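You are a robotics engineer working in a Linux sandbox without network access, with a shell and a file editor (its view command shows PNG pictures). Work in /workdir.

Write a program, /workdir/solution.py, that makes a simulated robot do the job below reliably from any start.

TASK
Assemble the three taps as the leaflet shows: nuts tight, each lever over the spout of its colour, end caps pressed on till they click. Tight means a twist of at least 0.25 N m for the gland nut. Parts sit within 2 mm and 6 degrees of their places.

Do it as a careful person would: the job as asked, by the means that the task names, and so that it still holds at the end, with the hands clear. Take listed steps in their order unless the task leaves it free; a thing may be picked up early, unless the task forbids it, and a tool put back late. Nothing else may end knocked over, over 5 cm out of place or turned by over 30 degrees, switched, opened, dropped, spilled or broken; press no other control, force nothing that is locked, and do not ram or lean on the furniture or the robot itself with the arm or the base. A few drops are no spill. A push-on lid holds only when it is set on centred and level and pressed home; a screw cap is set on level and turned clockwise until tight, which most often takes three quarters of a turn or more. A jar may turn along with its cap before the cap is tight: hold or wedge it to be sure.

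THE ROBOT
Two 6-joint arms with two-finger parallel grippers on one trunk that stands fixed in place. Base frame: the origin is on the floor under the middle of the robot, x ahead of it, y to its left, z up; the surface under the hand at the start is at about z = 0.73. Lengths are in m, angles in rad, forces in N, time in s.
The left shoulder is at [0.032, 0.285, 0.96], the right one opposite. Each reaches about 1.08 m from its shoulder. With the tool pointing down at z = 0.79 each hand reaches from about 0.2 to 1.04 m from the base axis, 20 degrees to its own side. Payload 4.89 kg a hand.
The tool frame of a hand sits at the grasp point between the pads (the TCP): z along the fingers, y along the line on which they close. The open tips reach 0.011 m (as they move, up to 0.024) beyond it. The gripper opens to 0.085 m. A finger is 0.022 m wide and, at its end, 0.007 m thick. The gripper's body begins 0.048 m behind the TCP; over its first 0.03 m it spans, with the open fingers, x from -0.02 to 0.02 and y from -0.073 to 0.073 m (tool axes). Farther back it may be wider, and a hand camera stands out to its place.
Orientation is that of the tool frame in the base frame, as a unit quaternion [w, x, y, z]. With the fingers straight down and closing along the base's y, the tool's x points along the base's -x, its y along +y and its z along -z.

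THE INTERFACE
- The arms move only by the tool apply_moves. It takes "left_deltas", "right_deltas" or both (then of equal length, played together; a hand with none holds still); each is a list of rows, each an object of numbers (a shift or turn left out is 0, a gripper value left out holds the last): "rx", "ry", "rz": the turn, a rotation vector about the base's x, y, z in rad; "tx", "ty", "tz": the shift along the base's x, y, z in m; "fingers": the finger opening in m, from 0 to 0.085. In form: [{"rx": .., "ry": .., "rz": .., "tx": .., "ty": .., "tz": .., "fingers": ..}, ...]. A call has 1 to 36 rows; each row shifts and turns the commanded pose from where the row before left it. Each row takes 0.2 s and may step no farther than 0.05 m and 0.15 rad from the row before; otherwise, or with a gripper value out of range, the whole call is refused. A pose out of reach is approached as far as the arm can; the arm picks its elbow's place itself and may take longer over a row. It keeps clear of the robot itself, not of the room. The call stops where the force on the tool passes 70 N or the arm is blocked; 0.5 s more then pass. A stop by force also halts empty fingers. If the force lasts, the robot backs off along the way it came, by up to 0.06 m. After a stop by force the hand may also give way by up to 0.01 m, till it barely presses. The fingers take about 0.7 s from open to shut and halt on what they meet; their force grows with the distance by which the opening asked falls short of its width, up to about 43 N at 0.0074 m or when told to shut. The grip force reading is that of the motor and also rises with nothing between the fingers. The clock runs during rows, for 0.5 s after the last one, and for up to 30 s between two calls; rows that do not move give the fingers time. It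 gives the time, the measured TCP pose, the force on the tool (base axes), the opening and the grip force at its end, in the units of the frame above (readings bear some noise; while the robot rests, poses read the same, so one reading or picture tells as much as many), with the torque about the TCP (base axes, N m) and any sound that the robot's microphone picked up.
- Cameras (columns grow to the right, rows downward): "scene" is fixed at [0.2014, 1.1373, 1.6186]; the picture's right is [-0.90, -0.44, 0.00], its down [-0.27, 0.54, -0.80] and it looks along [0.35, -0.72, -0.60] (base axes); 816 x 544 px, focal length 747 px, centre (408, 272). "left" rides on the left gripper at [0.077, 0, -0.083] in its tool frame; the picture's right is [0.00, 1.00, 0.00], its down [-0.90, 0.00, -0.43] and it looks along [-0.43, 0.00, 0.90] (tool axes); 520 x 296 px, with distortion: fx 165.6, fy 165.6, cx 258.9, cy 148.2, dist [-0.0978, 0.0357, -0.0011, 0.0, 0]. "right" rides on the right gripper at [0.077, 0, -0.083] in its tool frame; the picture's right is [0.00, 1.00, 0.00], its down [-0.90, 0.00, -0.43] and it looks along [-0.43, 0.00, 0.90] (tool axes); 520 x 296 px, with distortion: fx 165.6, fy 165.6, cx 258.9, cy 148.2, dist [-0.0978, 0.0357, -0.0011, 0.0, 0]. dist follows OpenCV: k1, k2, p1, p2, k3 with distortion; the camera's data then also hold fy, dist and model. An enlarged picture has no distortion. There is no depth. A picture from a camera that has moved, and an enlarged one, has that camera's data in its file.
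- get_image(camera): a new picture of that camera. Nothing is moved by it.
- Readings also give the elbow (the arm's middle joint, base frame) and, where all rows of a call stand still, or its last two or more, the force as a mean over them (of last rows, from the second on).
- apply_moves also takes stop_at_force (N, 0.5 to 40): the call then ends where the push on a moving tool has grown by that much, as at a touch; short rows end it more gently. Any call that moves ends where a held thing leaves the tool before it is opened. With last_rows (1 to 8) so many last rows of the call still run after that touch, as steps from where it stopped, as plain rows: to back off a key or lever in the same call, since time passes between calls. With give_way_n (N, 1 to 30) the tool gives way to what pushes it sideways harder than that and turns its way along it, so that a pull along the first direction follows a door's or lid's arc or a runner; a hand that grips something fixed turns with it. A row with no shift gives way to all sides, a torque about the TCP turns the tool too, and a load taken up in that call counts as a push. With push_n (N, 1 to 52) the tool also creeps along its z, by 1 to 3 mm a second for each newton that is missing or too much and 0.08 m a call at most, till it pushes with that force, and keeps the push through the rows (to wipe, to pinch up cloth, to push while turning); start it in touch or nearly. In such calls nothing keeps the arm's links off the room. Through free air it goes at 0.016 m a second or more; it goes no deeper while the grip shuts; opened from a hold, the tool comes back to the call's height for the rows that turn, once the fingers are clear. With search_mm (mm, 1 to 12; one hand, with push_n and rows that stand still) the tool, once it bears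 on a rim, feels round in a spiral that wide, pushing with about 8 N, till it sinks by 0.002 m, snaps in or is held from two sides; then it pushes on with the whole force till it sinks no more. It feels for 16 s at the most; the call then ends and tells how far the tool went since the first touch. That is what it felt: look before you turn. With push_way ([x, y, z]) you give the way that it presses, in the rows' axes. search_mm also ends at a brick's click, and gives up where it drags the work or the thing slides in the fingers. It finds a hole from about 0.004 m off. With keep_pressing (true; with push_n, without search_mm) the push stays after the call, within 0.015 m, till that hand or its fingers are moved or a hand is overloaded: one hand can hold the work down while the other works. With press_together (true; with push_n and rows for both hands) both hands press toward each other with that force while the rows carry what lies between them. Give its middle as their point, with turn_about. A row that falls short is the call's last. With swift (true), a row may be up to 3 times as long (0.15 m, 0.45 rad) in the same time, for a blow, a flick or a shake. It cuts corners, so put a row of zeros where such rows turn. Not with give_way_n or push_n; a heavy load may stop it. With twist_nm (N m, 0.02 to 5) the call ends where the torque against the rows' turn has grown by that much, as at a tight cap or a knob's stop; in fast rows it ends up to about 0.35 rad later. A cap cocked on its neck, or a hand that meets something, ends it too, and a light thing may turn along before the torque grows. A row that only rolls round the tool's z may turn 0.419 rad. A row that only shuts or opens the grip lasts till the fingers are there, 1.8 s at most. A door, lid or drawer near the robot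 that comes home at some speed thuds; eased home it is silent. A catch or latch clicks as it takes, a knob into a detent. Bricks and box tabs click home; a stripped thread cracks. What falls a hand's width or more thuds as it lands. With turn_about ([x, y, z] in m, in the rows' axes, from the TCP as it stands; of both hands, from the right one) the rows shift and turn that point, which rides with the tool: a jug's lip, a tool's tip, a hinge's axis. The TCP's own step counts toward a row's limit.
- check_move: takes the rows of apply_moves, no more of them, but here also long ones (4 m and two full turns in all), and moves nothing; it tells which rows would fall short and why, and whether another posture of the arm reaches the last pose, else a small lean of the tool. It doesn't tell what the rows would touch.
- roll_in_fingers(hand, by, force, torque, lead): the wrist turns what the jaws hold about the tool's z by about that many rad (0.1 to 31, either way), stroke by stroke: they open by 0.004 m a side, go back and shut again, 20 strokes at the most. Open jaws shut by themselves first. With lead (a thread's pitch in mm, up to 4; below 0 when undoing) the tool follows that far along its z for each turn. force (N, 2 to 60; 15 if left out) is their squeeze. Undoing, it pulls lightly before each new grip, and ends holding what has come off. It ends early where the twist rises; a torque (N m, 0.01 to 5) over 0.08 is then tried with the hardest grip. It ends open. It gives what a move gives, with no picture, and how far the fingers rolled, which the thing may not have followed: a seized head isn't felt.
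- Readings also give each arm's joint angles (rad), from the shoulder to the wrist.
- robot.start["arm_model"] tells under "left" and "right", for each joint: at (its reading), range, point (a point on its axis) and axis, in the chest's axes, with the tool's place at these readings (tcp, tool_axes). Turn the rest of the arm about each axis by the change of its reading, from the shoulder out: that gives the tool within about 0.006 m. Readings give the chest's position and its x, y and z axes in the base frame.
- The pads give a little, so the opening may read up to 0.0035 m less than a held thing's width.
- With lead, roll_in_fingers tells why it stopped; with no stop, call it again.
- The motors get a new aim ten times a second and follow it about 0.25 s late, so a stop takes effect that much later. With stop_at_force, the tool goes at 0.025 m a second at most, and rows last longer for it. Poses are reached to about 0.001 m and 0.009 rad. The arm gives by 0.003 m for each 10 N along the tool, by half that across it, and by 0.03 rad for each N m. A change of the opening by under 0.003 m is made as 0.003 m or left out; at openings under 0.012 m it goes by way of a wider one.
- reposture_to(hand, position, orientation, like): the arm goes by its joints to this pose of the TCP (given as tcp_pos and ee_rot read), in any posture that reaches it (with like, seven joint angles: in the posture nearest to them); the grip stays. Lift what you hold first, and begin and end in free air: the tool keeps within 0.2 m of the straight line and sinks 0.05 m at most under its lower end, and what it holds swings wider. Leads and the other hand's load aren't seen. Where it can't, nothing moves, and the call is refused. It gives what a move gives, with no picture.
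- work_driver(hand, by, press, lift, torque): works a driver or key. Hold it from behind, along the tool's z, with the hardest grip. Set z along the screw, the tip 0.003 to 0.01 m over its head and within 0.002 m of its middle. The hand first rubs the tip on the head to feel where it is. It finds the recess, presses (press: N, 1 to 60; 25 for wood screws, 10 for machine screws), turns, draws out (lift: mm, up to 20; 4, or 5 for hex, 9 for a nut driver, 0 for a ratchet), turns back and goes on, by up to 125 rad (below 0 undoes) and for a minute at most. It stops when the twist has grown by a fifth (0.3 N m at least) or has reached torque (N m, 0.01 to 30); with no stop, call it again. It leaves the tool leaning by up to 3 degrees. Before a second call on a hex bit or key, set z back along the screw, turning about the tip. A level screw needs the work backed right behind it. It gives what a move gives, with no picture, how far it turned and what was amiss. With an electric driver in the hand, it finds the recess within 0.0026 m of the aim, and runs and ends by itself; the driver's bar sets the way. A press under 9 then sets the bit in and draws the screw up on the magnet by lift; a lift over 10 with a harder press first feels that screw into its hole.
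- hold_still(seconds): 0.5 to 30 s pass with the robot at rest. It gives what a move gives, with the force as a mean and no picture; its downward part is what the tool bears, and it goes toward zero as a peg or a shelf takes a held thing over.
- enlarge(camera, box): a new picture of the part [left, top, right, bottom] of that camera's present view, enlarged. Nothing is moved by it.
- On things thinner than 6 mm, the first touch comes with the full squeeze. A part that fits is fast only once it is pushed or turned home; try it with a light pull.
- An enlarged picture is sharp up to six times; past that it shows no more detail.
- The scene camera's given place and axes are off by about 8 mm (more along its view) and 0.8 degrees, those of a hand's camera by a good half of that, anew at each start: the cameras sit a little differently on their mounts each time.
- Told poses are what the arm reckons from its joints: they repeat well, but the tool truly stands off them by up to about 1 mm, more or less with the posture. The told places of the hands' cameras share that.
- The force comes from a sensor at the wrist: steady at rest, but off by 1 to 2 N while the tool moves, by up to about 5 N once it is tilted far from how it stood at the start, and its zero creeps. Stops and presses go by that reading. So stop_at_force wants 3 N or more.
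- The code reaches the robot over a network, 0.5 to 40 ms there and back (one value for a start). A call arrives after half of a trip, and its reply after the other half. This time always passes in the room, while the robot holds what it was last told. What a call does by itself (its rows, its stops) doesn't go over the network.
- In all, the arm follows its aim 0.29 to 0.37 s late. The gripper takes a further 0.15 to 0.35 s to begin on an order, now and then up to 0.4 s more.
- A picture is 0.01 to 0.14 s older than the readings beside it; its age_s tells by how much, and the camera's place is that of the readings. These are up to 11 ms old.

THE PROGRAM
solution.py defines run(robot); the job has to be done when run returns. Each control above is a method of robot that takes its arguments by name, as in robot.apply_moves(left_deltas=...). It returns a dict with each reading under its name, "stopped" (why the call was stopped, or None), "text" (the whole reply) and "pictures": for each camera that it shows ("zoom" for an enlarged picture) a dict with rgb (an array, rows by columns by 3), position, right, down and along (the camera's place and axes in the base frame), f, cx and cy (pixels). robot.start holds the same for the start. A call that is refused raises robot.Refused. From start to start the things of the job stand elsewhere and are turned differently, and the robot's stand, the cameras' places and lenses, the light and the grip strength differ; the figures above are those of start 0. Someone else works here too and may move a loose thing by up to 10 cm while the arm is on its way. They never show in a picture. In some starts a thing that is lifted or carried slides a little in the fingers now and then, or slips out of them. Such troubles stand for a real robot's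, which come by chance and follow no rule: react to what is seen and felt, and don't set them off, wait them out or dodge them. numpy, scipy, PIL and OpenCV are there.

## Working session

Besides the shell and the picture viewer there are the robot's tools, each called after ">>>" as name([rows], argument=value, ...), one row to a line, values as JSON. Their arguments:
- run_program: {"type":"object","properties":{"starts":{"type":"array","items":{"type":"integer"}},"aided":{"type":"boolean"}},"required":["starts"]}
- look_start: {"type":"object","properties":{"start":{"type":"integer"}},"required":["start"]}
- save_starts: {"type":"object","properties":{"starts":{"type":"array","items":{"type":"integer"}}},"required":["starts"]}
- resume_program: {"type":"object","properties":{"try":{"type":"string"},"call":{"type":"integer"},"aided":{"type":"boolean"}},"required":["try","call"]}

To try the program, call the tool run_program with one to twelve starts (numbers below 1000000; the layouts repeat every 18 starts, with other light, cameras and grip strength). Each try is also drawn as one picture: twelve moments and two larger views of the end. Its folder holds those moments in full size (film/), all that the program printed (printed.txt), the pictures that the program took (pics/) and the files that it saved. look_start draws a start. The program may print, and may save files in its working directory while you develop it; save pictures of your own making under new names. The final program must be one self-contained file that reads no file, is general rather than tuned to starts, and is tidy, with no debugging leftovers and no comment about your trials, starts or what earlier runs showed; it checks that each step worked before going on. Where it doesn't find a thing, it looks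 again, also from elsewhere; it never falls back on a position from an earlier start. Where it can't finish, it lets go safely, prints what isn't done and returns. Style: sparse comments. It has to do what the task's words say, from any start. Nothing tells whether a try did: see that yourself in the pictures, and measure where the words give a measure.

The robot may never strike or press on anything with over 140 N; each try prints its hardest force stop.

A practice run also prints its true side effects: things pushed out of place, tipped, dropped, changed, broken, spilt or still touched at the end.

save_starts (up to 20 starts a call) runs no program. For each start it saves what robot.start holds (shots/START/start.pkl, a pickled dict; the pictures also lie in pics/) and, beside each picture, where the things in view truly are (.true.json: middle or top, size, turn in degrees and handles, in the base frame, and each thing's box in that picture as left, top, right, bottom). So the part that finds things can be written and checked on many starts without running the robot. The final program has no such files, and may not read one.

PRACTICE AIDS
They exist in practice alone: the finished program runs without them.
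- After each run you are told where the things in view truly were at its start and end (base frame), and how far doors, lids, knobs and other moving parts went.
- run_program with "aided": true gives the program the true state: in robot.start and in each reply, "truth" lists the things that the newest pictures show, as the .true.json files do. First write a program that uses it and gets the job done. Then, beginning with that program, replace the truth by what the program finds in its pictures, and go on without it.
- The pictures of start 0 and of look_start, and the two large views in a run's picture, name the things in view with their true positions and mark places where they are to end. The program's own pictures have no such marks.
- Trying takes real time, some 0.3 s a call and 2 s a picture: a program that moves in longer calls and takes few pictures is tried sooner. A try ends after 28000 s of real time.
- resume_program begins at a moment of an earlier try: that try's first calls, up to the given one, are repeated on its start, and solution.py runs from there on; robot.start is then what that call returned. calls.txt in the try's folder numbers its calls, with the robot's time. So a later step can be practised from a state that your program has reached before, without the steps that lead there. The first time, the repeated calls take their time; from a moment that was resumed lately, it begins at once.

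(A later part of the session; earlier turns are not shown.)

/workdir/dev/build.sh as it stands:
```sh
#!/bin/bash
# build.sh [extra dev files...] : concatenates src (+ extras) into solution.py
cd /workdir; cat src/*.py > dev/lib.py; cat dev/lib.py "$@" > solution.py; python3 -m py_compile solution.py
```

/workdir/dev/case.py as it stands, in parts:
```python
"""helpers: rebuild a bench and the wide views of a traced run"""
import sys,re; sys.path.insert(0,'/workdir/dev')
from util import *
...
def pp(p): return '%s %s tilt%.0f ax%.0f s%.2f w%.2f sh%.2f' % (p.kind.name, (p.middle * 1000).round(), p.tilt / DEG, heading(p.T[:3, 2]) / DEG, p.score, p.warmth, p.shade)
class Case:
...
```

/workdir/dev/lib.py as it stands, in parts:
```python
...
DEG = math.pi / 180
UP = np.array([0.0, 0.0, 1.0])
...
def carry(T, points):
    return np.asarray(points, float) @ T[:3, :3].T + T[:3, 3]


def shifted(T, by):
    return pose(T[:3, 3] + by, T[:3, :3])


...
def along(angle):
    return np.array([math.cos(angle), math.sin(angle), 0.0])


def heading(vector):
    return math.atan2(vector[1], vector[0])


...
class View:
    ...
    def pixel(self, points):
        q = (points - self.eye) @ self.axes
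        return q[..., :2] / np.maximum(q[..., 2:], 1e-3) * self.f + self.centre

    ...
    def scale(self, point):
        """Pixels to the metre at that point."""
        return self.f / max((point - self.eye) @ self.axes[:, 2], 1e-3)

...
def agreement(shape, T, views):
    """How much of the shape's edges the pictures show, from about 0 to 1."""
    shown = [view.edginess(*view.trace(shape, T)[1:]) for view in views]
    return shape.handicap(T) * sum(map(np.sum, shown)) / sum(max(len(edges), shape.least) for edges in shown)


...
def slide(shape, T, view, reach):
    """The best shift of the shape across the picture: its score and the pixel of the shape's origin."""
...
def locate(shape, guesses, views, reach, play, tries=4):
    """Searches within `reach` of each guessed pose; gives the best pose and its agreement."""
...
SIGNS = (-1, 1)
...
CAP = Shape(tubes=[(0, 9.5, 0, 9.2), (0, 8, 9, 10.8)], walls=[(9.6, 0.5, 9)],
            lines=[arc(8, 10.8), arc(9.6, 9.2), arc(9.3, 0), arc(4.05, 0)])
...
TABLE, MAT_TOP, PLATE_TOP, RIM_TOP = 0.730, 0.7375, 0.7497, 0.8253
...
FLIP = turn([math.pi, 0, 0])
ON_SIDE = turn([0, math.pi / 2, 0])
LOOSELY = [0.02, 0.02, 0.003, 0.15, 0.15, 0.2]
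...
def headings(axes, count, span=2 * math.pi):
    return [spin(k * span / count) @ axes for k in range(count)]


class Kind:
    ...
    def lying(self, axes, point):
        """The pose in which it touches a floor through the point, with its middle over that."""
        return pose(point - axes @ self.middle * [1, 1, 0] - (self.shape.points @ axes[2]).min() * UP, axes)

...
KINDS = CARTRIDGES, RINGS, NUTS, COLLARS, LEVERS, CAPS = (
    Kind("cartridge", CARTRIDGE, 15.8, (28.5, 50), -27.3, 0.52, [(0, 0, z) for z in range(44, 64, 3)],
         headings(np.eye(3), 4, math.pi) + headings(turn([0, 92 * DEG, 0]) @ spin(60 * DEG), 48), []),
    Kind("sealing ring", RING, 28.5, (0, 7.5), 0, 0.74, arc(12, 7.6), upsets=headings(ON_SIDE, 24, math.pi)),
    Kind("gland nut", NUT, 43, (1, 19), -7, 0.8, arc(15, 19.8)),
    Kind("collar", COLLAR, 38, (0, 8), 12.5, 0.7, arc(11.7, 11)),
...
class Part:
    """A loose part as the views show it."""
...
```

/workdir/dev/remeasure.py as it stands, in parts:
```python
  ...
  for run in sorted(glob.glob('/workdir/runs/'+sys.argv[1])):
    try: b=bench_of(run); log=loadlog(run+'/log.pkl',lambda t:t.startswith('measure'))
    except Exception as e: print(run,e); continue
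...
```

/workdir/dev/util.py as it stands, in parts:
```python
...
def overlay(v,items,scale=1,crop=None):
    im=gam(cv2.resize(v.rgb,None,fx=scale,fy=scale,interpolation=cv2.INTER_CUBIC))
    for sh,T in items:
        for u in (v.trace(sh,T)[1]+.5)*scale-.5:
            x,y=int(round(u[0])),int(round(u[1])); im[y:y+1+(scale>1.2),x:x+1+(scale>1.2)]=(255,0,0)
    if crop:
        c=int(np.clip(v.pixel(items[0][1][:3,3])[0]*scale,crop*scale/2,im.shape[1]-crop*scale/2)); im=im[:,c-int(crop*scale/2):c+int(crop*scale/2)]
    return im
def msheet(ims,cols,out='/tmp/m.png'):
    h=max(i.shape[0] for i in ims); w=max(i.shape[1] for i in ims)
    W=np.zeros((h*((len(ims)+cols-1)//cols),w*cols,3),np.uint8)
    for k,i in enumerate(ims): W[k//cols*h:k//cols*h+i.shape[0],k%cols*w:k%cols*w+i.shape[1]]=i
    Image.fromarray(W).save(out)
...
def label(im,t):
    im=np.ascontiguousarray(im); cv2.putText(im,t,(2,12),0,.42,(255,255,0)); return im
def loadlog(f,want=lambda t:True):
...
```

```bash
cd /workdir; for r in 342 343 344 345 346 347; do echo == $r; grep -E "LAID|LAY|MOUNT|TROUBLE|measured|pick|FETCHED|set down|SEARCH|DRAG|held" runs/045_start$r/trace.txt | cut -c1-125; done
```

```text
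== 342
   201   measured gland nut [656.4 551.8 746.8] tilt0 yaw0 s1.01 w0.35 sh2.68 [0.83, 0.79] moved 0.6 
   201   pick left facing 15 pitch 45 open 56 cost 0.79
   219   held [-7.4  0.3 29.3] d [0.2 0.3 0.1] tilt 44.1 score 0.92
   225   held [-6.8  0.4 28.9] d [ 0.6  0.1 -0.3] tilt 44.0 score 1.07
   231   set down left gland nut [635.5 547.9 759.1] tilt90 yaw-96 s1.00 w0.32 sh2.04
   231 LAID gland nut [635.5 547.9 759.1] tilt90 yaw-96 s1.00 w0.32 sh2.04 axis -19
   231 SEARCH [655.5 527.9 759.1] 0
   244 MOUNT gland nut 2 real 577
   278   measured gland nut [636.3 554.2 759.1] tilt90 yaw46 s1.15 w0.34 sh1.03 [0.95, 0.88] moved 0.2 
   278   pick left facing -21 pitch -36 open 56 cost 0.98
   290   held [ 6.1  0.4 18.8] d [-0.   0.4  0.1] tilt 35.9 score 0.79
   295   held [ 6.9  0.4 18. ] d [ 0.8 -0.1 -0.8] tilt 36.0 score 0.68
   301   set down left gland nut [635.4 548.1 747.4] tilt0 yaw12 s1.01 w0.21 sh0.97
   306   measured gland nut [635.7 548.5 746.9] tilt0 yaw13 s1.08 w0.39 sh1.89 [0.85, 0.86] moved 0.5 
   306   pick left facing 0 pitch 0 open 56 cost 0.02
   316   held [ 0.1  0.3 24.2] d [ 0.6  0.3 -0.2] tilt 0.6 score 0.73
   316 FETCHED
   318   held [ 0.3  0.4 24.2] d [ 0.1  0.  -0.1] tilt 0.8 score 0.75
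   324   set down left gland nut [636.1 547.7 747.4] tilt0 yaw13 s1.03 w0.28 sh2.12
   334   measured lever [ 714.5 -171.9  743. ] tilt0 yaw-80 s1.04 w0.01 sh2.07 [0.83, 0.8] moved 0.7 
   334   pick left facing -170 pitch 54 open 40 cost 1.32
   347   held [-11.6   0.4  27.2] d [1.5 0.4 2. ] tilt 53.5 score 0.76
   356   held [-11.2   0.3  26.6] d [ 0.4 -0.1 -0.5] tilt 53.7 score 0.64
   362   set down left lever [629.8   7.4 770.4] tilt90 yaw-174 s1.00 w-0.13 sh2.22
   362 LAID lever [629.8   7.4 770.4] tilt90 yaw-174 s1.00 w-0.13 sh2.22 axis -84
   362 SEARCH [649.8 -12.6 770.4] 0
   372 MOUNT lever 2 real 852
   406   measured lever [585.4  23.  769.7] tilt91 yaw83 s0.28 w-0.05 sh0.87 [0.23, 0.21] moved 33.9 FAIL
   406 TROUBLE Missing('the lever is not where it was', array([0.6, 0. , 0.8])) 
   406 SEARCH [570.6  11.4 757.7] 0
   417 MOUNT lever 2 real 1033
   454   measured lever [744.2 205.8 770.5] tilt78 yaw-171 s0.68 w-0.12 sh0.51 [0.75, 0.25] moved 4.4 FAIL
   454 TROUBLE Missing('the lever is not where it was', array([0.8, 0.2, 0.8])) 
   454 SEARCH [751.9 212.1 762.9] 1
   465 MOUNT lever 2 real 1188
   502   measured lever [933.1 111.8 746.2] tilt117 yaw-8 s0.76 w-0.07 sh1.16 [0.7, 0.48] moved 1.8 
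   502   pick left facing -1 pitch 90 open 78 cost 1.96
   514 CANNOT LAY sealing ring
   540   measured collar [ 890.3 -140.6  742.5] tilt0 yaw-0 s1.23 w-0.04 sh1.02 [0.85, 0.87] moved 0.6 
   540   pick left facing 90 pitch 45 open 51 cost 1.49
   557   held [-8.8  0.1 27.3] d [2.1 0.1 0.8] tilt 45.5 score 0.85
   562   held [-8.6  0.1 27.1] d [ 0.2  0.  -0.2] tilt 45.5 score 0.79
   568   set down left collar [ 688.4 -133.1  756.5] tilt90 yaw59 s1.00 w-0.08 sh1.35
   568 LAID collar [ 688.4 -133.1  756.5] tilt90 yaw59 s1.00 w-0.08 sh1.35 axis -153
   568 SEARCH [ 708.4 -153.1  756.5] 0
   576 MOUNT collar 2 real 1423
   610   measured collar [639.5  10.9 762.6] tilt90 yaw-171 s0.36 w-0.14 sh1.19 [0.45, 0.08] moved 12.7 FAIL
   610 TROUBLE Missing('the collar is not where it was', array([0.6, 0. , 0.7])) 
   610 SEARCH [627.5   9.9 743. ] 0
   619 MOUNT collar 2 real 1503
   653   measured collar [576.5  27.9 748.4] tilt81 yaw128 s0.59 w0.01 sh1.31 [0.21, 0.62] moved 6.2 FAIL
   653 TROUBLE Missing('the collar is not where it was', array([0.6, 0. , 0.8])) 
   653 SEARCH [581.2  27.5 757.4] 1
   662 MOUNT collar 2 real 1581
   706   measured collar [ 685.4 -126.2  756.8] tilt90 yaw-135 s0.91 w0.06 sh1.21 [0.61, 0.66] moved 8.9 
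   726   measured collar [ 685.6 -126.6  755.4] tilt90 yaw115 s1.11 w-0.20 sh1.33 [0.78, 0.77] moved 0.5 
   726   pick left facing -153 pitch -36 open 51 cost 0.99
   738   held [11.3  0.4 24.7] d [1.8 0.4 1.4] tilt 36.2 score 0.81
   744   held [11.6  0.4 24.3] d [ 0.3  0.  -0.4] tilt 36.3 score 0.82
   750   set down left collar [ 689.  -132.8  743. ] tilt0 yaw-41 s1.00 w-0.14 sh0.92
   754   measured collar [ 687.6 -132.7  742.1] tilt0 yaw-41 s1.18 w-0.17 sh2.50 [0.84, 0.82] moved 1.4 
   754   pick left facing -30 pitch 0 open 51 cost 0.02
   763   held [ 0.8  0.4 24.3] d [-0.1  0.4 -0.3] tilt 0.7 score 0.75
   763 FETCHED
   765   held [ 0.8  0.4 24.3] d [ 0.  0. -0.] tilt 0.8 score 0.77
   771   set down left collar [ 688.2 -133.4  743. ] tilt0 yaw-41 s1.00 w-0.17 sh1.99
== 343
   208   measured gland nut [648.4 308.6 748.2] tilt0 yaw0 s1.01 w0.36 sh2.46 [0.82, 0.79] moved 0.6 
   208   pick left facing 0 pitch 45 open 56 cost 0.81
   224   held [-6.4  1.  27.9] d [0.2 1.  1.3] tilt 45.2 score 0.93
   229   held [-6.3  1.  28.1] d [0.  0.  0.2] tilt 45.2 score 1.01
   236   set down left gland nut [668.6 332.9 759.1] tilt90 yaw167 s1.00 w0.45 sh2.92
   236 LAID gland nut [668.6 332.9 759.1] tilt90 yaw167 s1.00 w0.45 sh2.92 axis 138
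   236 SEARCH [688.6 312.9 759.1] 0
   244 MOUNT gland nut 2 real 613
   281   measured gland nut [664.8 331.4 759.8] tilt90 yaw63 s1.04 w0.32 sh1.08 [0.85, 0.82] moved 0.7 
   281   pick left facing 137 pitch -36 open 56 cost 1.05
   296   held [13.3  1.  20.4] d [-0.3  1.   0.1] tilt 35.8 score 0.83
   302   held [13.4  1.1 19.9] d [ 0.2  0.1 -0.5] tilt 36.4 score 0.81
   309   set down left gland nut [667.8 333.4 747.4] tilt0 yaw-7 s1.00 w0.26 sh1.13
   314   measured gland nut [669.3 333.1 748.1] tilt0 yaw-7 s1.09 w0.38 sh1.83 [0.92, 0.84] moved 1.6 
   314   pick left facing 0 pitch 0 open 56 cost 0.01
   324   held [ 0.3  0.9 23.5] d [ 0.3  0.9 -0.3] tilt 1.2 score 0.78
   324 FETCHED
   326   held [ 0.5  0.9 23.4] d [ 0.2 -0.  -0.1] tilt 1.4 score 0.77
   332   set down left gland nut [668.7 333.1 747.4] tilt0 yaw-8 s1.00 w0.28 sh1.70
   342   measured lever [780.3 -73.9 744.4] tilt0 yaw-91 s1.12 w-0.37 sh1.64 [0.87, 0.87] moved 1.7 
   342   pick left facing 179 pitch 54 open 40 cost 1.58
   355   held [-14.3   1.3  23.1] d [-0.9  1.3 -0.3] tilt 53.3 score 0.67
   365   held [-15.2   1.1  24.1] d [-0.9 -0.2  1. ] tilt 53.5 score 0.61
   371   set down left lever [662.4  52.8 770.3] tilt90 yaw165 s1.00 w-0.45 sh1.03
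   371 LAID lever [662.4  52.8 770.3] tilt90 yaw165 s1.00 w-0.45 sh1.03 axis -105
   371 SEARCH [682.4  32.8 770.3] 0
   381 MOUNT lever 2 real 884
   381 TROUBLE Missing('the lever cannot be taken where it lies', array([0.9, 0.2, 0.8])) 
   381 SEARCH [851.7 205.  756.2] 0
   418 MOUNT lever 2 real 1031
   453   measured lever [969.6 201.1 741.9] tilt122 yaw-6 s0.80 w-0.05 sh1.17 [0.63, 0.62] moved 5.1 
   453 TROUBLE Trouble('that lever has another colour') 
   453 MOUNT lever 2 real 1058
   460   measured lever [968.6 214.  748. ] tilt72 yaw-15 s0.40 w-0.07 sh1.26 [0.29, 0.34] moved 53.1 FAIL
   460 CANNOT LAY sealing ring
   490   measured collar [858.  -81.8 744.2] tilt0 yaw-0 s1.15 w-0.20 sh1.70 [0.79, 0.83] moved 1.5 
   490   pick left facing -150 pitch 45 open 51 cost 1.14
   506   held [-11.5   0.9  23.6] d [-0.9  0.9 -0.2] tilt 44.8 score 0.81
   513   held [-11.7   0.9  23.8] d [-0.3 -0.   0.3] tilt 45.0 score 0.79
   520   set down left collar [664.2  92.5 756.5] tilt90 yaw-60 s1.00 w0.02 sh2.58
   520 LAID collar [664.2  92.5 756.5] tilt90 yaw-60 s1.00 w0.02 sh2.58 axis 129
   520 SEARCH [684.2  72.5 756.5] 0
   528 MOUNT collar 2 real 1249
   574   measured collar [666.9  93.6 757.8] tilt90 yaw120 s1.12 w-0.09 sh0.67 [0.78, 0.79] moved 1.6 
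   574   pick right facing 130 pitch -36 open 51 cost 1.10
   587   held [ 8.7 -0.1 19. ] d [-1.1 -0.1 -0.1] tilt 35.9 score 0.70
   594   held [ 8.  -0.1 19.9] d [-0.6 -0.   0.8] tilt 35.7 score 0.73
   600   set down right collar [665.7  93.8 743. ] tilt0 yaw40 s1.00 w-0.20 sh1.45
   618   measured collar [661.9  89.2 754.2] tilt17 yaw3 s0.24 w-0.32 sh1.36 [0.31, 0.03] moved 6.9 FAIL
   618 TROUBLE Missing('the collar is not where it was', array([0.7, 0.1, 0.7])) 
   618 SEARCH [665.7  93.8 743. ] 0
   628 MOUNT collar 2 real 1420
   662   measured collar [698.6 141.5 743.9] tilt0 yaw0 s1.07 w-0.16 sh2.52 [0.76, 0.74] moved 0.4 
   662   pick left facing -45 pitch 0 open 51 cost 0.06
   674   held [-1.2  1.  25. ] d [-1.1  1.   0.3] tilt 0.1 score 0.68
   674 FETCHED
   677   held [-1.3  1.  25.1] d [-0.1  0.   0.1] tilt 0.3 score 0.74
   683   set down left collar [664.5 153.  743. ] tilt0 yaw-24 s1.04 w-0.16 sh2.15
== 344
   204   measured end cap [545.5  44.9 742.8] tilt0 yaw0 s0.78 w0.04 sh1.87 [0.68, 0.72] moved 0.3 
   204   pick left facing -45 pitch 54 open 32 cost 1.14
   220   held [-9.8 -1.  26.5] d [ 0.7 -1.   0.3] tilt 54.5 score 0.58
   227   held [-9.7 -1.  26.2] d [ 0.1 -0.  -0.2] tilt 55.0 score 0.74
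   233   set down left end cap [550.7  50.  747.1] tilt90 yaw-107 s1.00 w-0.08 sh0.96
   233 LAID end cap [550.7  50.  747.1] tilt90 yaw-107 s1.00 w-0.08 sh0.96 axis -68
   233 SEARCH [570.7  30.  747.1] 0
   243 MOUNT end cap 2 real 640
   278   measured end cap [549.7  48.2 745.7] tilt30 yaw0 s0.33 w-0.06 sh0.85 [0.32, 0.27] moved 2.9 FAIL
   278 TROUBLE Missing('the end cap is not where it was', array([0.5, 0. , 0.7])) 
   278 SEARCH [549.5  48.2 745.1] 0
   290 MOUNT end cap 2 real 788
   326   measured end cap [549.   48.3 744.9] tilt32 yaw-5 s0.34 w-0.07 sh0.78 [0.33, 0.28] moved 2.1 FAIL
   326 TROUBLE Missing('the end cap is not where it was', array([0.5, 0. , 0.7])) 
   326 SEARCH [549.5  49.  745.1] 1
   338 MOUNT end cap 2 real 933
   376   measured gland nut [537.1 797.9 747.6] tilt0 yaw0 s1.00 w0.37 sh2.65 [0.8, 0.8] moved 0.3 
   376   pick left facing 45 pitch 45 open 56 cost 0.80
   393   held [-8.3 -0.9 27.5] d [-1.  -0.9  0.1] tilt 44.9 score 0.91
   400   held [-7.9 -0.9 27.5] d [ 0.3 -0.  -0.1] tilt 44.7 score 1.03
   407   set down left gland nut [611.  750.4 759.1] tilt90 yaw66 s1.00 w0.27 sh1.66
   407 LAID gland nut [611.  750.4 759.1] tilt90 yaw66 s1.00 w0.27 sh1.66 axis 76
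   407 SEARCH [631.  730.4 759.1] 0
   417 MOUNT gland nut 2 real 1110
   452   measured gland nut [618.9 748.9 758.6] tilt90 yaw-11 s1.02 w0.42 sh1.22 [0.75, 0.88] moved 0.5 
   452   pick left facing 75 pitch -36 open 56 cost 0.86
   464   held [11.9 -0.9 20.5] d [-0.5 -0.9 -1.2] tilt 36.1 score 0.80
   469   held [11.8 -1.  20.7] d [-0.1 -0.1  0.2] tilt 36.1 score 0.65
   476   set down left gland nut [610.1 750.2 747.4] tilt0 yaw57 s1.00 w0.35 sh0.95
   481   measured gland nut [609.8 749.6 747.7] tilt0 yaw57 s0.98 w0.42 sh1.45 [0.8, 0.77] moved 0.7 
   481   pick left facing 30 pitch 0 open 56 cost 0.00
   492   held [-1.3 -1.  24. ] d [-0.7 -1.  -0. ] tilt 0.5 score 0.68
   492 FETCHED
   494   held [-1.2 -1.  23.9] d [ 0.1  0.  -0.1] tilt 0.7 score 0.60
   500   set down left gland nut [610.9 750.3 747.4] tilt0 yaw31 s1.00 w0.33 sh1.68
   511   measured lever [719.   12.  743.6] tilt0 yaw-46 s1.02 w0.03 sh1.99 [0.81, 0.79] moved 0.2 
   511   pick left facing -136 pitch 54 open 40 cost 1.26
   524   held [-10.7  -1.   28.3] d [-0. -1.  0.] tilt 54.2 score 0.76
   531   held [-11.   -0.9  27.8] d [-0.3  0.1 -0.6] tilt 59.0 score 0.69
   537   set down left lever [731.5  30.2 770.3] tilt90 yaw134 s1.00 w-0.06 sh0.78
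   537 LAID lever [731.5  30.2 770.3] tilt90 yaw134 s1.00 w-0.06 sh0.78 axis -136
   537 SEARCH [751.5  10.2 770.3] 0
   546 MOUNT lever 2 real 1318
   582   measured lever [834.2 148.2 743.8] tilt113 yaw-26 s0.71 w-0.10 sh1.29 [0.54, 0.56] moved 5.0 
   582 TROUBLE Missing('the lever cannot be taken where it lies', array([0.8, 0.1, 0.7])) 
   582 SEARCH [834.2 148.2 743.8] 0
   592 MOUNT lever 2 real 1407
   638   measured lever [695.2 245.7 772.4] tilt89 yaw86 s0.54 w0.05 sh1.10 [0.26, 0.6] moved 10.3 FAIL
   638 TROUBLE Missing('the lever is not where it was', array([0.7, 0.3, 0.8])) 
   638 SEARCH [692.9 254.9 756.2] 1
   660 MOUNT lever 2 real 1504
   697   measured lever [846.2  63.2 740.7] tilt98 yaw131 s0.12 w-0.12 sh1.03 [0.09, 0.1] moved 47.0 FAIL
== 345
   203   measured gland nut [507.9  86.  740. ] tilt0 yaw-0 s1.10 w0.43 sh1.21 [0.87, 0.88] moved 0.7 
   203   pick left facing -30 pitch 45 open 56 cost 0.80
   218 LAY FAILED Missing('the gland nut was missed', array([0.5, 0.1, 0.7]))
   228   measured lever [ 702.3 -104.8  744.6] tilt0 yaw-90 s1.04 w0.08 sh2.28 [0.81, 0.81] moved 0.8 
   228   pick left facing -180 pitch 54 open 40 cost 1.29
   240   held [-12.    0.2  24.7] d [-2.4  0.2 -1.9] tilt 54.1 score 0.81
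   245     move z 811.2 F [0.7 0.1 1.2] o 0.0 g 22 ['stopped in row 20 (left hand): the held thing left the tool; the command
   245 LAY FAILED Trouble('the left arm was stopped: stopped in row 20 (left hand): the held thing left the tool; the command
   250 CANNOT LAY sealing ring
   270   measured collar [828.4  -6.  743.9] tilt0 yaw0 s1.08 w0.07 sh1.20 [0.73, 0.79] moved 0.4 
   270   pick left facing -120 pitch 45 open 51 cost 1.09
   286   held [-12.2   0.3  23.6] d [-1.7  0.3 -0.8] tilt 45.3 score 0.84
   295   held [-12.3   0.4  23.7] d [-0.1  0.1  0.1] tilt 45.4 score 0.78
   301   set down left collar [582.3  60.1 756.5] tilt90 yaw3 s1.00 w0.08 sh1.78
   301 LAID collar [582.3  60.1 756.5] tilt90 yaw3 s1.00 w0.08 sh1.78 axis -61
   301 SEARCH [602.3  40.1 756.5] 0
   311 MOUNT collar 2 real 756
   347   measured collar [582.   58.4 756.9] tilt90 yaw-27 s0.98 w0.05 sh0.71 [0.7, 0.67] moved 0.1 
   347   pick left facing -61 pitch -36 open 51 cost 0.94
   359   held [ 8.8  0.3 20.4] d [-1.2  0.3 -0.2] tilt 36.2 score 0.70
   364   held [ 8.   0.3 21.4] d [-0.8  0.   0.9] tilt 35.8 score 0.71
   370   set down left collar [582.7 160.1 743. ] tilt0 yaw-27 s1.00 w0.04 sh0.93
   374   measured collar [581.9 161.3 744.1] tilt0 yaw-26 s0.95 w-0.15 sh2.75 [0.63, 0.7] moved 1.4 
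   374   pick left facing -30 pitch 0 open 51 cost 0.01
   383   held [-0.5  0.3 25.1] d [-0.9  0.3  0.5] tilt 0.3 score 0.69
   383 FETCHED
   385   held [-0.7  0.3 25.2] d [-0.2 -0.   0.2] tilt 0.5 score 0.71
   391   set down left collar [582.3 159.8 743. ] tilt0 yaw-26 s1.00 w-0.16 sh2.75
   402   measured end cap [629.5   7.2 743.9] tilt0 yaw-0 s0.76 w0.09 sh1.89 [0.74, 0.62] moved 0.8 
   402   pick left facing -90 pitch 54 open 32 cost 1.19
   418   held [-11.7   0.3  22.7] d [-1.   0.3 -1.3] tilt 54.4 score 0.54
   425   held [-12.1   0.3  23.1] d [-0.4  0.   0.4] tilt 54.9 score 0.69
   431   set down left end cap [582.  -19.9 747.1] tilt90 yaw-95 s1.00 w0.07 sh1.06
   431 LAID end cap [582.  -19.9 747.1] tilt90 yaw-95 s1.00 w0.07 sh1.06 axis -59
   431 SEARCH [602.  -39.9 747.1] 0
   441 MOUNT end cap 2 real 1017
   487   measured end cap [585.2 -21.7 747.1] tilt85 yaw-60 s0.80 w0.05 sh0.76 [0.75, 0.69] moved 4.4 
   507   measured end cap [585.7 -21.  747.2] tilt85 yaw-133 s0.65 w0.08 sh1.44 [0.59, 0.57] moved 0.8 
   507   pick left facing -60 pitch -45 open 32 cost 1.04
   517   held [ 2.3  0.8 27.3] d [-0.5  0.8  1. ] tilt 55.2 score 0.47
   521   held [-3.7  0.7 37. ] d [-6.1 -0.1  9.7] tilt 55.2 score 0.62
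   527   set down left end cap [582.7 -19.6 742.9] tilt0 yaw-10 s1.00 w0.03 sh1.01
   531   measured end cap [570.5 -18.  743.4] tilt0 yaw-10 s0.75 w-0.11 sh3.20 [0.72, 0.65] moved 12.3 
   531   pick left facing -30 pitch 0 open 32 cost 0.02
   540   held [-1.   0.3 26. ] d [-0.7  0.3 -0.3] tilt 0.3 score 0.60
   540 FETCHED
   542   held [-0.7  0.3 25.7] d [ 0.3  0.  -0.3] tilt 0.5 score 0.59
   548   set down left end cap [582.7 -20.2 742.9] tilt0 yaw-40 s1.00 w-0.13 sh3.57
== 346
   204   measured gland nut [589.1 400.1 748. ] tilt0 yaw0 s1.05 w0.37 sh2.82 [0.86, 0.82] moved 0.6 
   204   pick left facing 45 pitch 45 open 56 cost 0.87
   221   held [-7.2  0.9 28. ] d [0.5 0.9 0.8] tilt 45.2 score 0.94
   227   held [-7.   0.9 28.2] d [0.2 0.1 0.2] tilt 45.0 score 1.06
   233   set down left gland nut [575.  470.6 759.1] tilt90 yaw121 s1.00 w0.43 sh2.00
   233 LAID gland nut [575.  470.6 759.1] tilt90 yaw121 s1.00 w0.43 sh2.00 axis 91
   233 SEARCH [595.  450.6 759.1] 0
   243 MOUNT gland nut 2 real 640
   276   measured gland nut [416.3 553.9 740.1] tilt0 yaw0 s1.10 w0.44 sh1.07 [0.9, 0.86] moved 0.4 
   276   pick left facing 15 pitch 0 open 56 cost 0.01
   286   held [ 0.3  0.8 24.5] d [ 0.6  0.8 -0.1] tilt 0.9 score 0.80
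   286 FETCHED
   290   held [ 0.3  0.8 24.4] d [ 0.1  0.  -0. ] tilt 1.0 score 0.76
   296   set down left gland nut [572.8 571.4 747.4] tilt0 yaw16 s1.00 w0.34 sh2.28
   306   measured lever [681.2  35.3 743.8] tilt0 yaw-88 s1.13 w-0.34 sh1.52 [0.87, 0.89] moved 1.1 
   306   pick left facing -178 pitch 54 open 40 cost 1.30
   319   held [-10.7   1.1  27.5] d [0.7 1.1 0.5] tilt 53.9 score 0.75
   325   held [-11.    0.7  27.9] d [-0.3 -0.3  0.4] tilt 53.9 score 0.66
   331   set down left lever [583.7 131.2 770.3] tilt90 yaw29 s1.00 w-0.36 sh0.94
   331 LAID lever [583.7 131.2 770.3] tilt90 yaw29 s1.00 w-0.36 sh0.94 axis 119
   331 SEARCH [603.7 111.2 770.3] 0
   340 MOUNT lever 2 real 845
   340 TROUBLE Missing('the lever cannot be taken where it lies', array([0.8, 0.2, 0.8])) 
   340 SEARCH [768.  231.6 767.4] 0
   377 MOUNT lever 2 real 988
   377 TROUBLE Missing('the lever cannot be taken where it lies', array([0.7, 0.2, 0.8])) 
   377 SEARCH [673.3 201.5 763.1] 1
   415 MOUNT lever 2 real 1138
   452   measured lever [770.2 123.1 765.6] tilt64 yaw173 s0.52 w0.06 sh0.92 [0.45, 0.34] moved 52.8 FAIL
   452 CANNOT LAY sealing ring
   472   measured collar [ 749.3 -110.   743.6] tilt0 yaw-0 s1.15 w-0.14 sh1.87 [0.8, 0.81] moved 2.2 
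   472   pick left facing -135 pitch 45 open 51 cost 1.10
   486   held [-9.7  0.8 23.5] d [0.9 0.8 0.2] tilt 45.2 score 0.83
   493   held [-9.7  0.8 23.4] d [ 0. -0. -0.] tilt 45.3 score 0.82
   499   set down left collar [ 649.5 -146.8  756.5] tilt90 yaw-17 s1.00 w0.03 sh1.19
   499 LAID collar [ 649.5 -146.8  756.5] tilt90 yaw-17 s1.00 w0.03 sh1.19 axis -163
   499 SEARCH [ 669.5 -166.8  756.5] 0
   507 MOUNT collar 2 real 1322
   553   measured collar [ 826.9 -350.8  748.7] tilt65 yaw90 s0.15 w0.06 sh0.96 [0.01, 0.23] moved 15.9 FAIL
   553 TROUBLE Missing('the collar is not where it was', array([ 0.8, -0.3,  0.8])) 
   553 SEARCH [ 830.4 -345.7  751. ] 0
   563 MOUNT collar 2 real 1429
   563 TROUBLE Missing('the collar cannot be taken where it lies', array([ 0.7, -0.5,  0.7])) 
   563 SEARCH [ 718.6 -500.2  749.1] 1
   597 MOUNT collar 2 real 1477
== 347
   210   measured end cap [696.1 -72.6 742.8] tilt0 yaw-0 s0.89 w-0.04 sh1.06 [0.83, 0.78] moved 1.7 
   210   pick left facing -120 pitch 54 open 32 cost 1.27
   226   held [-12.4   1.7  25. ] d [-0.4  1.7 -1.1] tilt 54.3 score 0.73
   232   held [-12.1   1.6  24.6] d [ 0.3 -0.  -0.4] tilt 55.0 score 0.77
   238   set down left end cap [682.7 -47.9 747.1] tilt90 yaw-145 s1.00 w-0.01 sh1.65
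   238 LAID end cap [682.7 -47.9 747.1] tilt90 yaw-145 s1.00 w-0.01 sh1.65 axis -170
   238 SEARCH [702.7 -67.9 747.1] 0
   246 MOUNT end cap 2 real 676
   292   measured end cap [683.4 -47.5 746.6] tilt85 yaw-167 s0.74 w0.00 sh1.86 [0.66, 0.68] moved 9.9 
   292   pick right facing 10 pitch 45 open 32 cost 1.01
   306   held [-5.6  0.8 26.3] d [-2.2  0.8  0.3] tilt 44.5 score 0.68
   310   held [-5.4  0.8 25.6] d [ 0.3  0.  -0.7] tilt 44.7 score 0.70
   316   set down right end cap [682.2 -48.2 742.9] tilt0 yaw-29 s1.00 w-0.00 sh2.00
   334   measured end cap [681.3 -46.8 743.1] tilt0 yaw-29 s0.77 w-0.14 sh2.47 [0.7, 0.68] moved 1.7 
   334   pick left facing -30 pitch 0 open 32 cost 0.01
   344   held [-1.4  1.6 26.2] d [-0.6  1.6 -0.1] tilt 0.1 score 0.67
   344 FETCHED
   346   held [-1.3  1.6 26.1] d [ 0.1 -0.  -0. ] tilt 0.3 score 0.64
   352   set down left end cap [681.8 -48.6 742.9] tilt0 yaw-37 s1.00 w-0.13 sh1.86
   368   measured gland nut [637.5 535.7 747.4] tilt0 yaw-0 s1.03 w0.33 sh1.92 [0.85, 0.79] moved 0.7 
   368   pick left facing 30 pitch 45 open 56 cost 0.82
   387   held [-7.   1.6 27.4] d [0.5 1.6 0.7] tilt 45.5 score 0.93
   392   held [-7.   1.6 27.7] d [-0.  -0.1  0.3] tilt 45.5 score 1.05
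   398   set down left gland nut [681.4 551.6 759.1] tilt90 yaw-84 s1.00 w0.25 sh1.73
   398 LAID gland nut [681.4 551.6 759.1] tilt90 yaw-84 s1.00 w0.25 sh1.73 axis -138
   398 SEARCH [701.4 531.6 759.1] 0
   406 MOUNT gland nut 2 real 943
   439   measured gland nut [683.1 549.8 759.4] tilt90 yaw132 s1.02 w0.29 sh1.82 [0.82] moved 19.8 
   439   pick left facing -138 pitch -36 open 56 cost 1.04
   458   held [12.8  1.5 18.6] d [-0.4  1.5 -0.9] tilt 35.6 score 0.90
   465   held [12.9  1.6 18.5] d [ 0.1  0.1 -0.1] tilt 35.6 score 0.78
   471   set down left gland nut [681.1 551.9 747.4] tilt0 yaw18 s1.00 w0.20 sh1.00
   476   measured gland nut [682.1 552.2 746.9] tilt0 yaw18 s1.05 w0.35 sh1.87 [0.82, 0.86] moved 1.1 
   476   pick left facing 15 pitch 0 open 56 cost 0.01
   486   held [ 0.9  1.6 22.9] d [ 1.   1.6 -0.7] tilt 0.5 score 0.80
   486 FETCHED
   488   held [ 1.   1.5 22.7] d [ 0.1 -0.  -0.2] tilt 0.6 score 0.81
   494   set down left gland nut [680.9 551.2 747.4] tilt0 yaw12 s1.00 w0.28 sh1.84
   504   measured lever [ 783.9 -225.1  743.5] tilt0 yaw167 s1.09 w0.46 sh1.97 [0.85, 0.84] moved 0.8 
   504   pick left facing 77 pitch 54 open 40 cost 1.30
   518   held [-11.1   1.7  25.8] d [1.  1.7 0.7] tilt 54.1 score 0.80
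   523   held [-11.6   1.6  26.5] d [-0.5 -0.1  0.8] tilt 54.6 score 0.71
   529   set down left lever [682.2  51.7 770.3] tilt90 yaw157 s1.00 w0.45 sh1.06
   529 LAID lever [682.2  51.7 770.3] tilt90 yaw157 s1.00 w0.45 sh1.06 axis -113
   529 SEARCH [702.2  31.7 770.3] 0
   538 MOUNT lever 2 real 1183
   538 TROUBLE Missing('the lever cannot be taken where it lies', array([0.8, 0.1, 0.8])) 
   538 SEARCH [771.5  92.2 763.8] 0
   575 MOUNT lever 2 real 1301
   611   measured lever [865.1 261.3 765.6] tilt86 yaw-114 s0.65 w-0.03 sh1.14 [0.57, 0.41] moved 10.9 
   611 TROUBLE Trouble('that lever has another colour') 
   611 MOUNT lever 2 real 1329
   631   measured lever [624.  -43.7 737.1] tilt106 yaw179 s0.71 w0.01 sh1.43 [0.56, 0.53] moved 2.5 
```

```bash
cd /workdir && dev/build.sh dev/trace.py && cat > /tmp/cl.py <<'E'
import sys; sys.path.insert(0,'/workdir/dev')
from case import *
names={k.name:k for k in KINDS}
def clutter(kind,T,views):
    P=kind.shape.points; ext=np.ptp(P,axis=0)
    long=T[:3,1] if kind is LEVERS else T[:3,2] if kind is CARTRIDGES else np.cross(T[:3,2],UP)
    long=along(heading(long))
    return [agreement(kind.shape,shifted(T,s*d*kind.size*long),views)/kind.usual for d in (0.7,1.2) for s in SIGNS]
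ims=[]
for run in sorted(glob.glob('runs/045_start*')):
    for tag,shape,T,vs in loadlog(run+'/log.pkl',lambda t:t.startswith('measure')):
        kind=names[tag[8:].replace(' FAIL','')]
        p=Part(kind,T,vs)
        if p.tilt>25*DEG:
            print(run[-3:],tag,pp(p),np.round(clutter(kind,T,vs),2))
            if kind in (CAPS,COLLARS) or kind is LEVERS and 'FAIL' not in tag:
                v=vs[-1]; uv=v.pixel(p.middle); h=int((kind.size+.015)*v.scale(p.middle))
                ims.append(label(cv2.resize(cv2.getRectSubPix(overlay(v,[(kind.shape,T)],2),(4*h,4*h),tuple(map(float,uv*2))),(200,200),interpolation=cv2.INTER_AREA),'%s %s %.2f'%(run[-3:],tag[8:],p.score)))
msheet(ims,7)
E
python3 /tmp/cl.py; for r in 342 346; do awk '/LAID collar/{f=1} f' runs/045_start$r/trace.txt | grep -E "^ +[0-9]+ {6}collar|parts:" | cut -c1-100 | head -24; done
```

```text
342 measure gland nut gland nut [636. 554. 759.] tilt90 ax-21 s1.15 w0.34 sh1.03 [ 0.21  0.04  0.07 -0.06]
342 measure lever FAIL lever [585.  23. 770.] tilt91 ax175 s0.28 w-0.05 sh0.87 [0.25 0.16 0.19 0.11]
342 measure lever FAIL lever [744. 206. 771.] tilt78 ax-161 s0.68 w-0.12 sh0.51 [0.39 0.61 0.25 0.52]
342 measure lever lever [933. 112. 746.] tilt117 ax179 s0.76 w-0.07 sh1.16 [0.67 0.62 0.51 0.51]
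342 measure collar FAIL collar [639.  11. 763.] tilt90 ax-80 s0.36 w-0.14 sh1.19 [0.33 0.26 0.19 0.25]
342 measure collar FAIL collar [577.  28. 748.] tilt81 ax179 s0.59 w0.01 sh1.31 [0.6  0.53 0.64 0.49]
342 measure collar collar [ 685. -126.  757.] tilt90 ax-153 s0.91 w0.06 sh1.21 [0.27 0.29 0.07 0.09]
342 measure collar collar [ 686. -127.  755.] tilt90 ax-153 s1.11 w-0.20 sh1.33 [ 0.02  0.05 -0.08 -0.04]
343 measure gland nut gland nut [665. 331. 760.] tilt90 ax137 s1.04 w0.32 sh1.08 [0.07 0.09 0.02 0.  ]
343 measure lever lever [970. 201. 742.] tilt122 ax179 s0.80 w-0.05 sh1.17 [0.74 0.58 0.5  0.36]
343 measure lever FAIL lever [969. 214. 748.] tilt72 ax-4 s0.40 w-0.07 sh1.26 [0.18 0.13 0.11 0.09]
343 measure collar collar [667.  94. 758.] tilt90 ax130 s1.12 w-0.09 sh0.67 [-0.01  0.03 -0.07 -0.11]
344 measure end cap FAIL end cap [550.  48. 746.] tilt30 ax-4 s0.33 w-0.06 sh0.85 [ 0.03 -0.04 -0.07  0.03]
344 measure end cap FAIL end cap [549.  48. 745.] tilt32 ax-2 s0.34 w-0.07 sh0.78 [ 0.04 -0.02 -0.08  0.01]
344 measure gland nut gland nut [619. 749. 759.] tilt90 ax75 s1.02 w0.42 sh1.22 [ 0.14  0.05 -0.   -0.05]
344 measure lever lever [834. 148. 744.] tilt113 ax-180 s0.71 w-0.10 sh1.29 [ 0.08  0.17  0.17 -0.01]
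344 measure lever FAIL lever [695. 246. 772.] tilt89 ax2 s0.54 w0.05 sh1.10 [0.6  0.39 0.56 0.28]
344 measure lever FAIL lever [846.  63. 741.] tilt98 ax17 s0.12 w-0.12 sh1.03 [0.03 0.09 0.   0.01]
345 measure collar collar [582.  58. 757.] tilt90 ax-61 s0.98 w0.05 sh0.71 [ 0.06  0.03 -0.04 -0.01]
345 measure end cap end cap [585. -22. 747.] tilt85 ax-60 s0.80 w0.05 sh0.76 [ 0.06  0.   -0.03 -0.1 ]
345 measure end cap end cap [586. -21. 747.] tilt85 ax-60 s0.65 w0.08 sh1.44 [ 0.01  0.05 -0.02 -0.01]
346 measure lever FAIL lever [770. 123. 766.] tilt64 ax-174 s0.52 w0.06 sh0.92 [ 0.15  0.14 -0.06  0.01]
346 measure collar FAIL collar [ 827. -351.  749.] tilt65 ax84 s0.15 w0.06 sh0.96 [ 0.06  0.06 -0.04  0.01]
347 measure end cap end cap [683. -48. 747.] tilt85 ax-170 s0.74 w0.00 sh1.86 [0.22 0.32 0.06 0.11]
347 measure gland nut gland nut [683. 550. 759.] tilt90 ax-138 s1.02 w0.29 sh1.82 [0.13 0.19 0.02 0.09]
347 measure lever lever [865. 261. 766.] tilt86 ax170 s0.65 w-0.03 sh1.14 [0.2  0.32 0.16 0.16]
347 measure lever lever [624. -44. 737.] tilt106 ax1 s0.71 w0.01 sh1.43 [0.73 0.63 0.74 0.59]
   576 parts: 34 mat [755.6 135. ] [348.3 917.2] leaflet [-240.  230.]
   576      collar [749.5 -71.5 742.5] tilt0 yaw0 s1.12 w0.02 sh1.82
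   576      collar [ 885.6 -328.8  739.6] tilt16 yaw-0 s0.96 w-0.06 sh0.34
   576      collar [975.   94.4 745.9] tilt36 yaw-6 s0.74 w0.01 sh1.55
   576      collar [627.5   9.9 743. ] tilt0 yaw0 s0.74 w-0.07 sh0.83
   576      collar [ 685.2 -126.7  754.9] tilt90 yaw-151 s0.72 w-0.17 sh1.92
   576      collar [ 858.1 -301.9  756.7] tilt88 yaw-178 s0.72 w-0.11 sh0.35
   576      collar [ 878.8 -264.2  756.5] tilt90 yaw127 s0.72 w-0.09 sh0.68
   576      collar [820.  -97.3 756.9] tilt68 yaw-46 s0.72 w-0.14 sh0.95
   576      collar [954.9  33.6 749.1] tilt90 yaw16 s0.72 w-0.15 sh0.19
   619 parts: 32 mat [755.6 135. ] [348.3 917.2] leaflet [-240.  230.]
   619      collar [748.9 -71.5 742.2] tilt0 yaw0 s1.11 w-0.11 sh1.94
   619      collar [ 885.6 -328.8  739.6] tilt16 yaw-0 s0.96 w-0.06 sh0.34
   619      collar [581.2  27.5 757.4] tilt81 yaw-0 s0.88 w-0.10 sh0.82
   619      collar [975.   94.4 745.9] tilt36 yaw-6 s0.74 w0.01 sh1.55
   619      collar [ 684.3 -126.2  756.5] tilt89 yaw-152 s0.74 w-0.05 sh1.33
   619      collar [ 858.1 -301.9  756.7] tilt88 yaw-178 s0.72 w-0.11 sh0.35
   619      collar [ 878.8 -264.2  756.5] tilt90 yaw127 s0.72 w-0.09 sh0.68
   619      collar [820.  -97.3 756.9] tilt68 yaw-46 s0.72 w-0.14 sh0.95
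   619      collar [954.9  33.6 749.1] tilt90 yaw16 s0.72 w-0.15 sh0.19
   662 parts: 34 mat [755.6 135. ] [348.3 917.2] leaflet [-240.  230.]
   662      collar [749.  -71.3 742.3] tilt0 yaw0 s1.08 w-0.12 sh1.07
   662      collar [ 885.6 -328.8  739.6] tilt16 yaw-0 s0.96 w-0.06 sh0.34
   662      collar [975.   94.4 745.9] tilt36 yaw-6 s0.74 w0.01 sh1.55
   507 parts: 31 mat [705.2 244.3] [349.4 919.9] leaflet [-240.  230.]
   507      collar [ 830.4 -345.7  751. ] tilt68 yaw-102 s1.22 w-0.06 sh0.35
   507      collar [920.4  74.9 749.3] tilt53 yaw0 s1.02 w0.06 sh1.43
   507      collar [ 876.4 -134.5  742.5] tilt0 yaw-0 s0.99 w0.11 sh1.43
   507      collar [846.4  37.8 742.8] tilt0 yaw-0 s0.86 w-0.09 sh1.18
   507      collar [ 622.9 -222.4  748.3] tilt92 yaw-85 s0.72 w0.05 sh1.26
   507      collar [ 565.9 -223.6  750.5] tilt88 yaw-86 s0.72 w0.08 sh1.18
   507      collar [ 651.8 -153.7  756.5] tilt90 yaw-160 s0.72 w-0.08 sh1.42
   507      collar [ 680.7 -217.8  753. ] tilt100 yaw-89 s0.72 w0.05 sh1.33
   507      collar [ 534.8 -142.3  748.6] tilt86 yaw-176 s0.72 w0.09 sh1.13
   507      collar [883.1 -48.  752.8] tilt123 yaw32 s0.72 w-0.05 sh0.86
   563 parts: 32 mat [705.2 244.3] [349.4 919.9] leaflet [-240.  230.]
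   563      collar [ 718.6 -500.2  749.1] tilt90 yaw-1 s1.15 w-0.03 sh1.61
   563      collar [920.4  74.9 749.3] tilt53 yaw0 s1.02 w0.06 sh1.43
   563      collar [ 876.5 -134.5  742.6] tilt0 yaw-0 s0.96 w0.10 sh1.12
   563      collar [846.4  37.8 742.8] tilt0 yaw-0 s0.86 w-0.09 sh1.18
   563      collar [1037.2 -497.2  749.5] tilt93 yaw-50 s0.78 w-0.05 sh1.35
   563      collar [1020.5 -648.1  749.2] tilt66 yaw-45 s0.72 w-0.04 sh1.85
   563      collar [ 622.9 -222.4  748.3] tilt92 yaw-85 s0.72 w0.05 sh1.26
   563      collar [ 565.9 -223.6  750.5] tilt88 yaw-86 s0.72 w0.08 sh1.18
   563      collar [ 651.8 -153.7  756.5] tilt90 yaw-160 s0.72 w-0.08 sh1.42
   563      collar [ 534.8 -142.3  748.6] tilt86 yaw-176 s0.72 w0.09 sh1.13
   563      collar [883.1 -48.  752.8] tilt123 yaw32 s0.72 w-0.05 sh0.86
   597 parts: 36 mat [705.2 244.3] [349.4 919.9] leaflet [-240.  230.]
```

View /tmp/m.png

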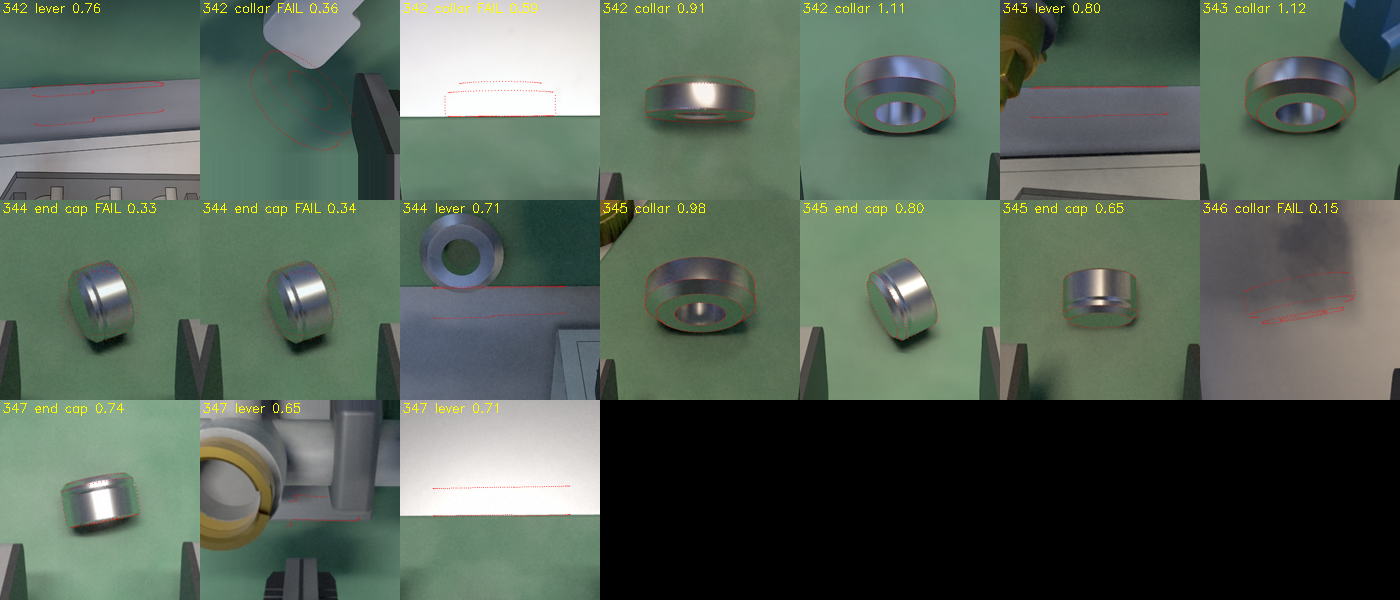

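```bash
cd /workdir && cat > /tmp/c344.py <<'E'
import sys; sys.path.insert(0,'/workdir/dev')
from case import *
c=Case('045_start344',[0,0,0],[CAPS])
ims=[]
for tag,shape,T,vs in loadlog('runs/045_start344/log.pkl',lambda t:t=='measure end cap FAIL'):
    mid=carry(T,CAPS.middle); res=[]
    for axes in headings(ON_SIDE,48):
        g=CAPS.lying(axes,np.r_[mid[:2],MAT_TOP]); sl=sum(slide(CAP,g,v,0.005)[0] for v in vs)/len(vs)
        T2,s=locate(CAP,[g],vs,0.005,LOOSELY,1); res.append((s,sl,T2))
    print([(round(heading(T2[:3,2])/DEG),round(float(sl),2),round(float(s),2)) for s,sl,T2 in sorted(res,key=lambda r:-r[0])[:6]])
    print([round(float(sum(slide(CAP,CAPS.lying(a,np.r_[mid[:2],MAT_TOP]),v,0.005)[0] for v in vs)/len(vs)),2) for a in CAPS.rests+[FLIP]])
    T2=max(res,key=lambda r:r[0])[2]; print(pp(Part(CAPS,T2,vs)))
    for v in vs:
        uv=v.pixel(mid); h=int(.02*v.scale(mid))
        ims.append(cv2.resize(cv2.getRectSubPix(overlay(v,[(CAP,T2)],2),(4*h,4*h),tuple(map(float,uv*2))),(340,340),interpolation=cv2.INTER_AREA))
msheet(ims,4)
E
python3 /tmp/c344.py; grep -E "^ +[0-9]+ {6}end cap|parts:|calibrated" runs/045_start344/trace.txt | cut -c1-130 | head -24
```

```text
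[(-68, 0.31, 0.6), (-68, 0.27, 0.6), (114, 0.33, 0.47), (114, 0.28, 0.47), (-79, 0.31, 0.38), (110, 0.34, 0.36)]
[0.43, 0.37, 0.39, 0.46, 0.44, 0.4, 0.37, 0.37, 0.37, 0.41]
end cap [551.  48. 747.] tilt86 ax-68 s0.67 w-0.04 sh1.27
[(-68, 0.27, 0.6), (-68, 0.32, 0.59), (114, 0.34, 0.47), (114, 0.29, 0.46), (-75, 0.28, 0.38), (111, 0.34, 0.38)]
[0.43, 0.37, 0.39, 0.45, 0.45, 0.41, 0.36, 0.38, 0.34, 0.4]
end cap [550.  48. 747.] tilt86 ax-68 s0.66 w-0.05 sh1.15
    88 calibrated left [-0.6 -0.  -1.3 16.1 -1.8  6.1] [628.9 204.6 825.4 625.4 299.7 825.4 621.9 394.8 825.3]
    95 parts: 6 mat [656.6 339.8] [359.2 921.6] leaflet [-190.  280.]
    95      end cap [ 546.7 -120.   736.7] tilt9 yaw0 s0.82 w-0.02 sh1.28
    95      end cap [540.5  41.7 742.5] tilt0 yaw0 s0.70 w0.05 sh1.00
   157 calibrated right [-0.9  2.1  1.5 -3.4  2.5  6.2] [608.1 -42.4 737.5]
   157 parts: 19 mat [655.4 339.5] [349.4 918.7] leaflet [-190.  280.]
   157      end cap [545.4  45.2 742.7] tilt0 yaw0 s0.83 w-0.04 sh1.42
   157      end cap [ 550.1 -118.8  736.7] tilt9 yaw0 s0.82 w-0.02 sh1.27
   157      end cap [481.2 395.1 742.7] tilt0 yaw-0 s0.76 w0.04 sh1.34
   243 parts: 19 mat [655.4 339.5] [349.4 918.7] leaflet [-190.  280.]
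   243      end cap [ 549.6 -119.4  742.9] tilt0 yaw-0 s0.87 w0.01 sh0.98
   243      end cap [549.5  48.2 745.1] tilt90 yaw0 s0.82 w-0.16 sh2.09
   243      end cap [481.2 395.1 742.7] tilt0 yaw-0 s0.76 w0.04 sh1.34
   290 parts: 19 mat [655.4 339.5] [349.4 918.7] leaflet [-190.  280.]
   290      end cap [ 549.1 -122.3  735.5] tilt0 yaw-0 s0.82 w0.01 sh0.90
   290      end cap [481.2 395.1 742.7] tilt0 yaw-0 s0.76 w0.04 sh1.34
   290      end cap [549.5  49.  745.1] tilt90 yaw0 s0.66 w-0.12 sh2.20
   338 parts: 18 mat [655.4 339.5] [349.4 918.7] leaflet [-190.  280.]
   338      end cap [ 549.3 -119.3  742.8] tilt0 yaw-0 s0.81 w-0.07 sh0.96
   338      end cap [481.2 395.1 742.7] tilt0 yaw-0 s0.76 w0.04 sh1.34
   417 parts: 18 mat [655.4 339.5] [349.4 918.7] leaflet [-190.  280.]
   417      end cap [ 549.3 -119.3  742.8] tilt0 yaw-0 s0.81 w-0.07 sh0.96
   417      end cap [481.2 395.1 742.7] tilt0 yaw-0 s0.76 w0.04 sh1.34
   546 parts: 23 mat [655.4 339.5] [349.4 918.7] leaflet [-190.  280.]
```

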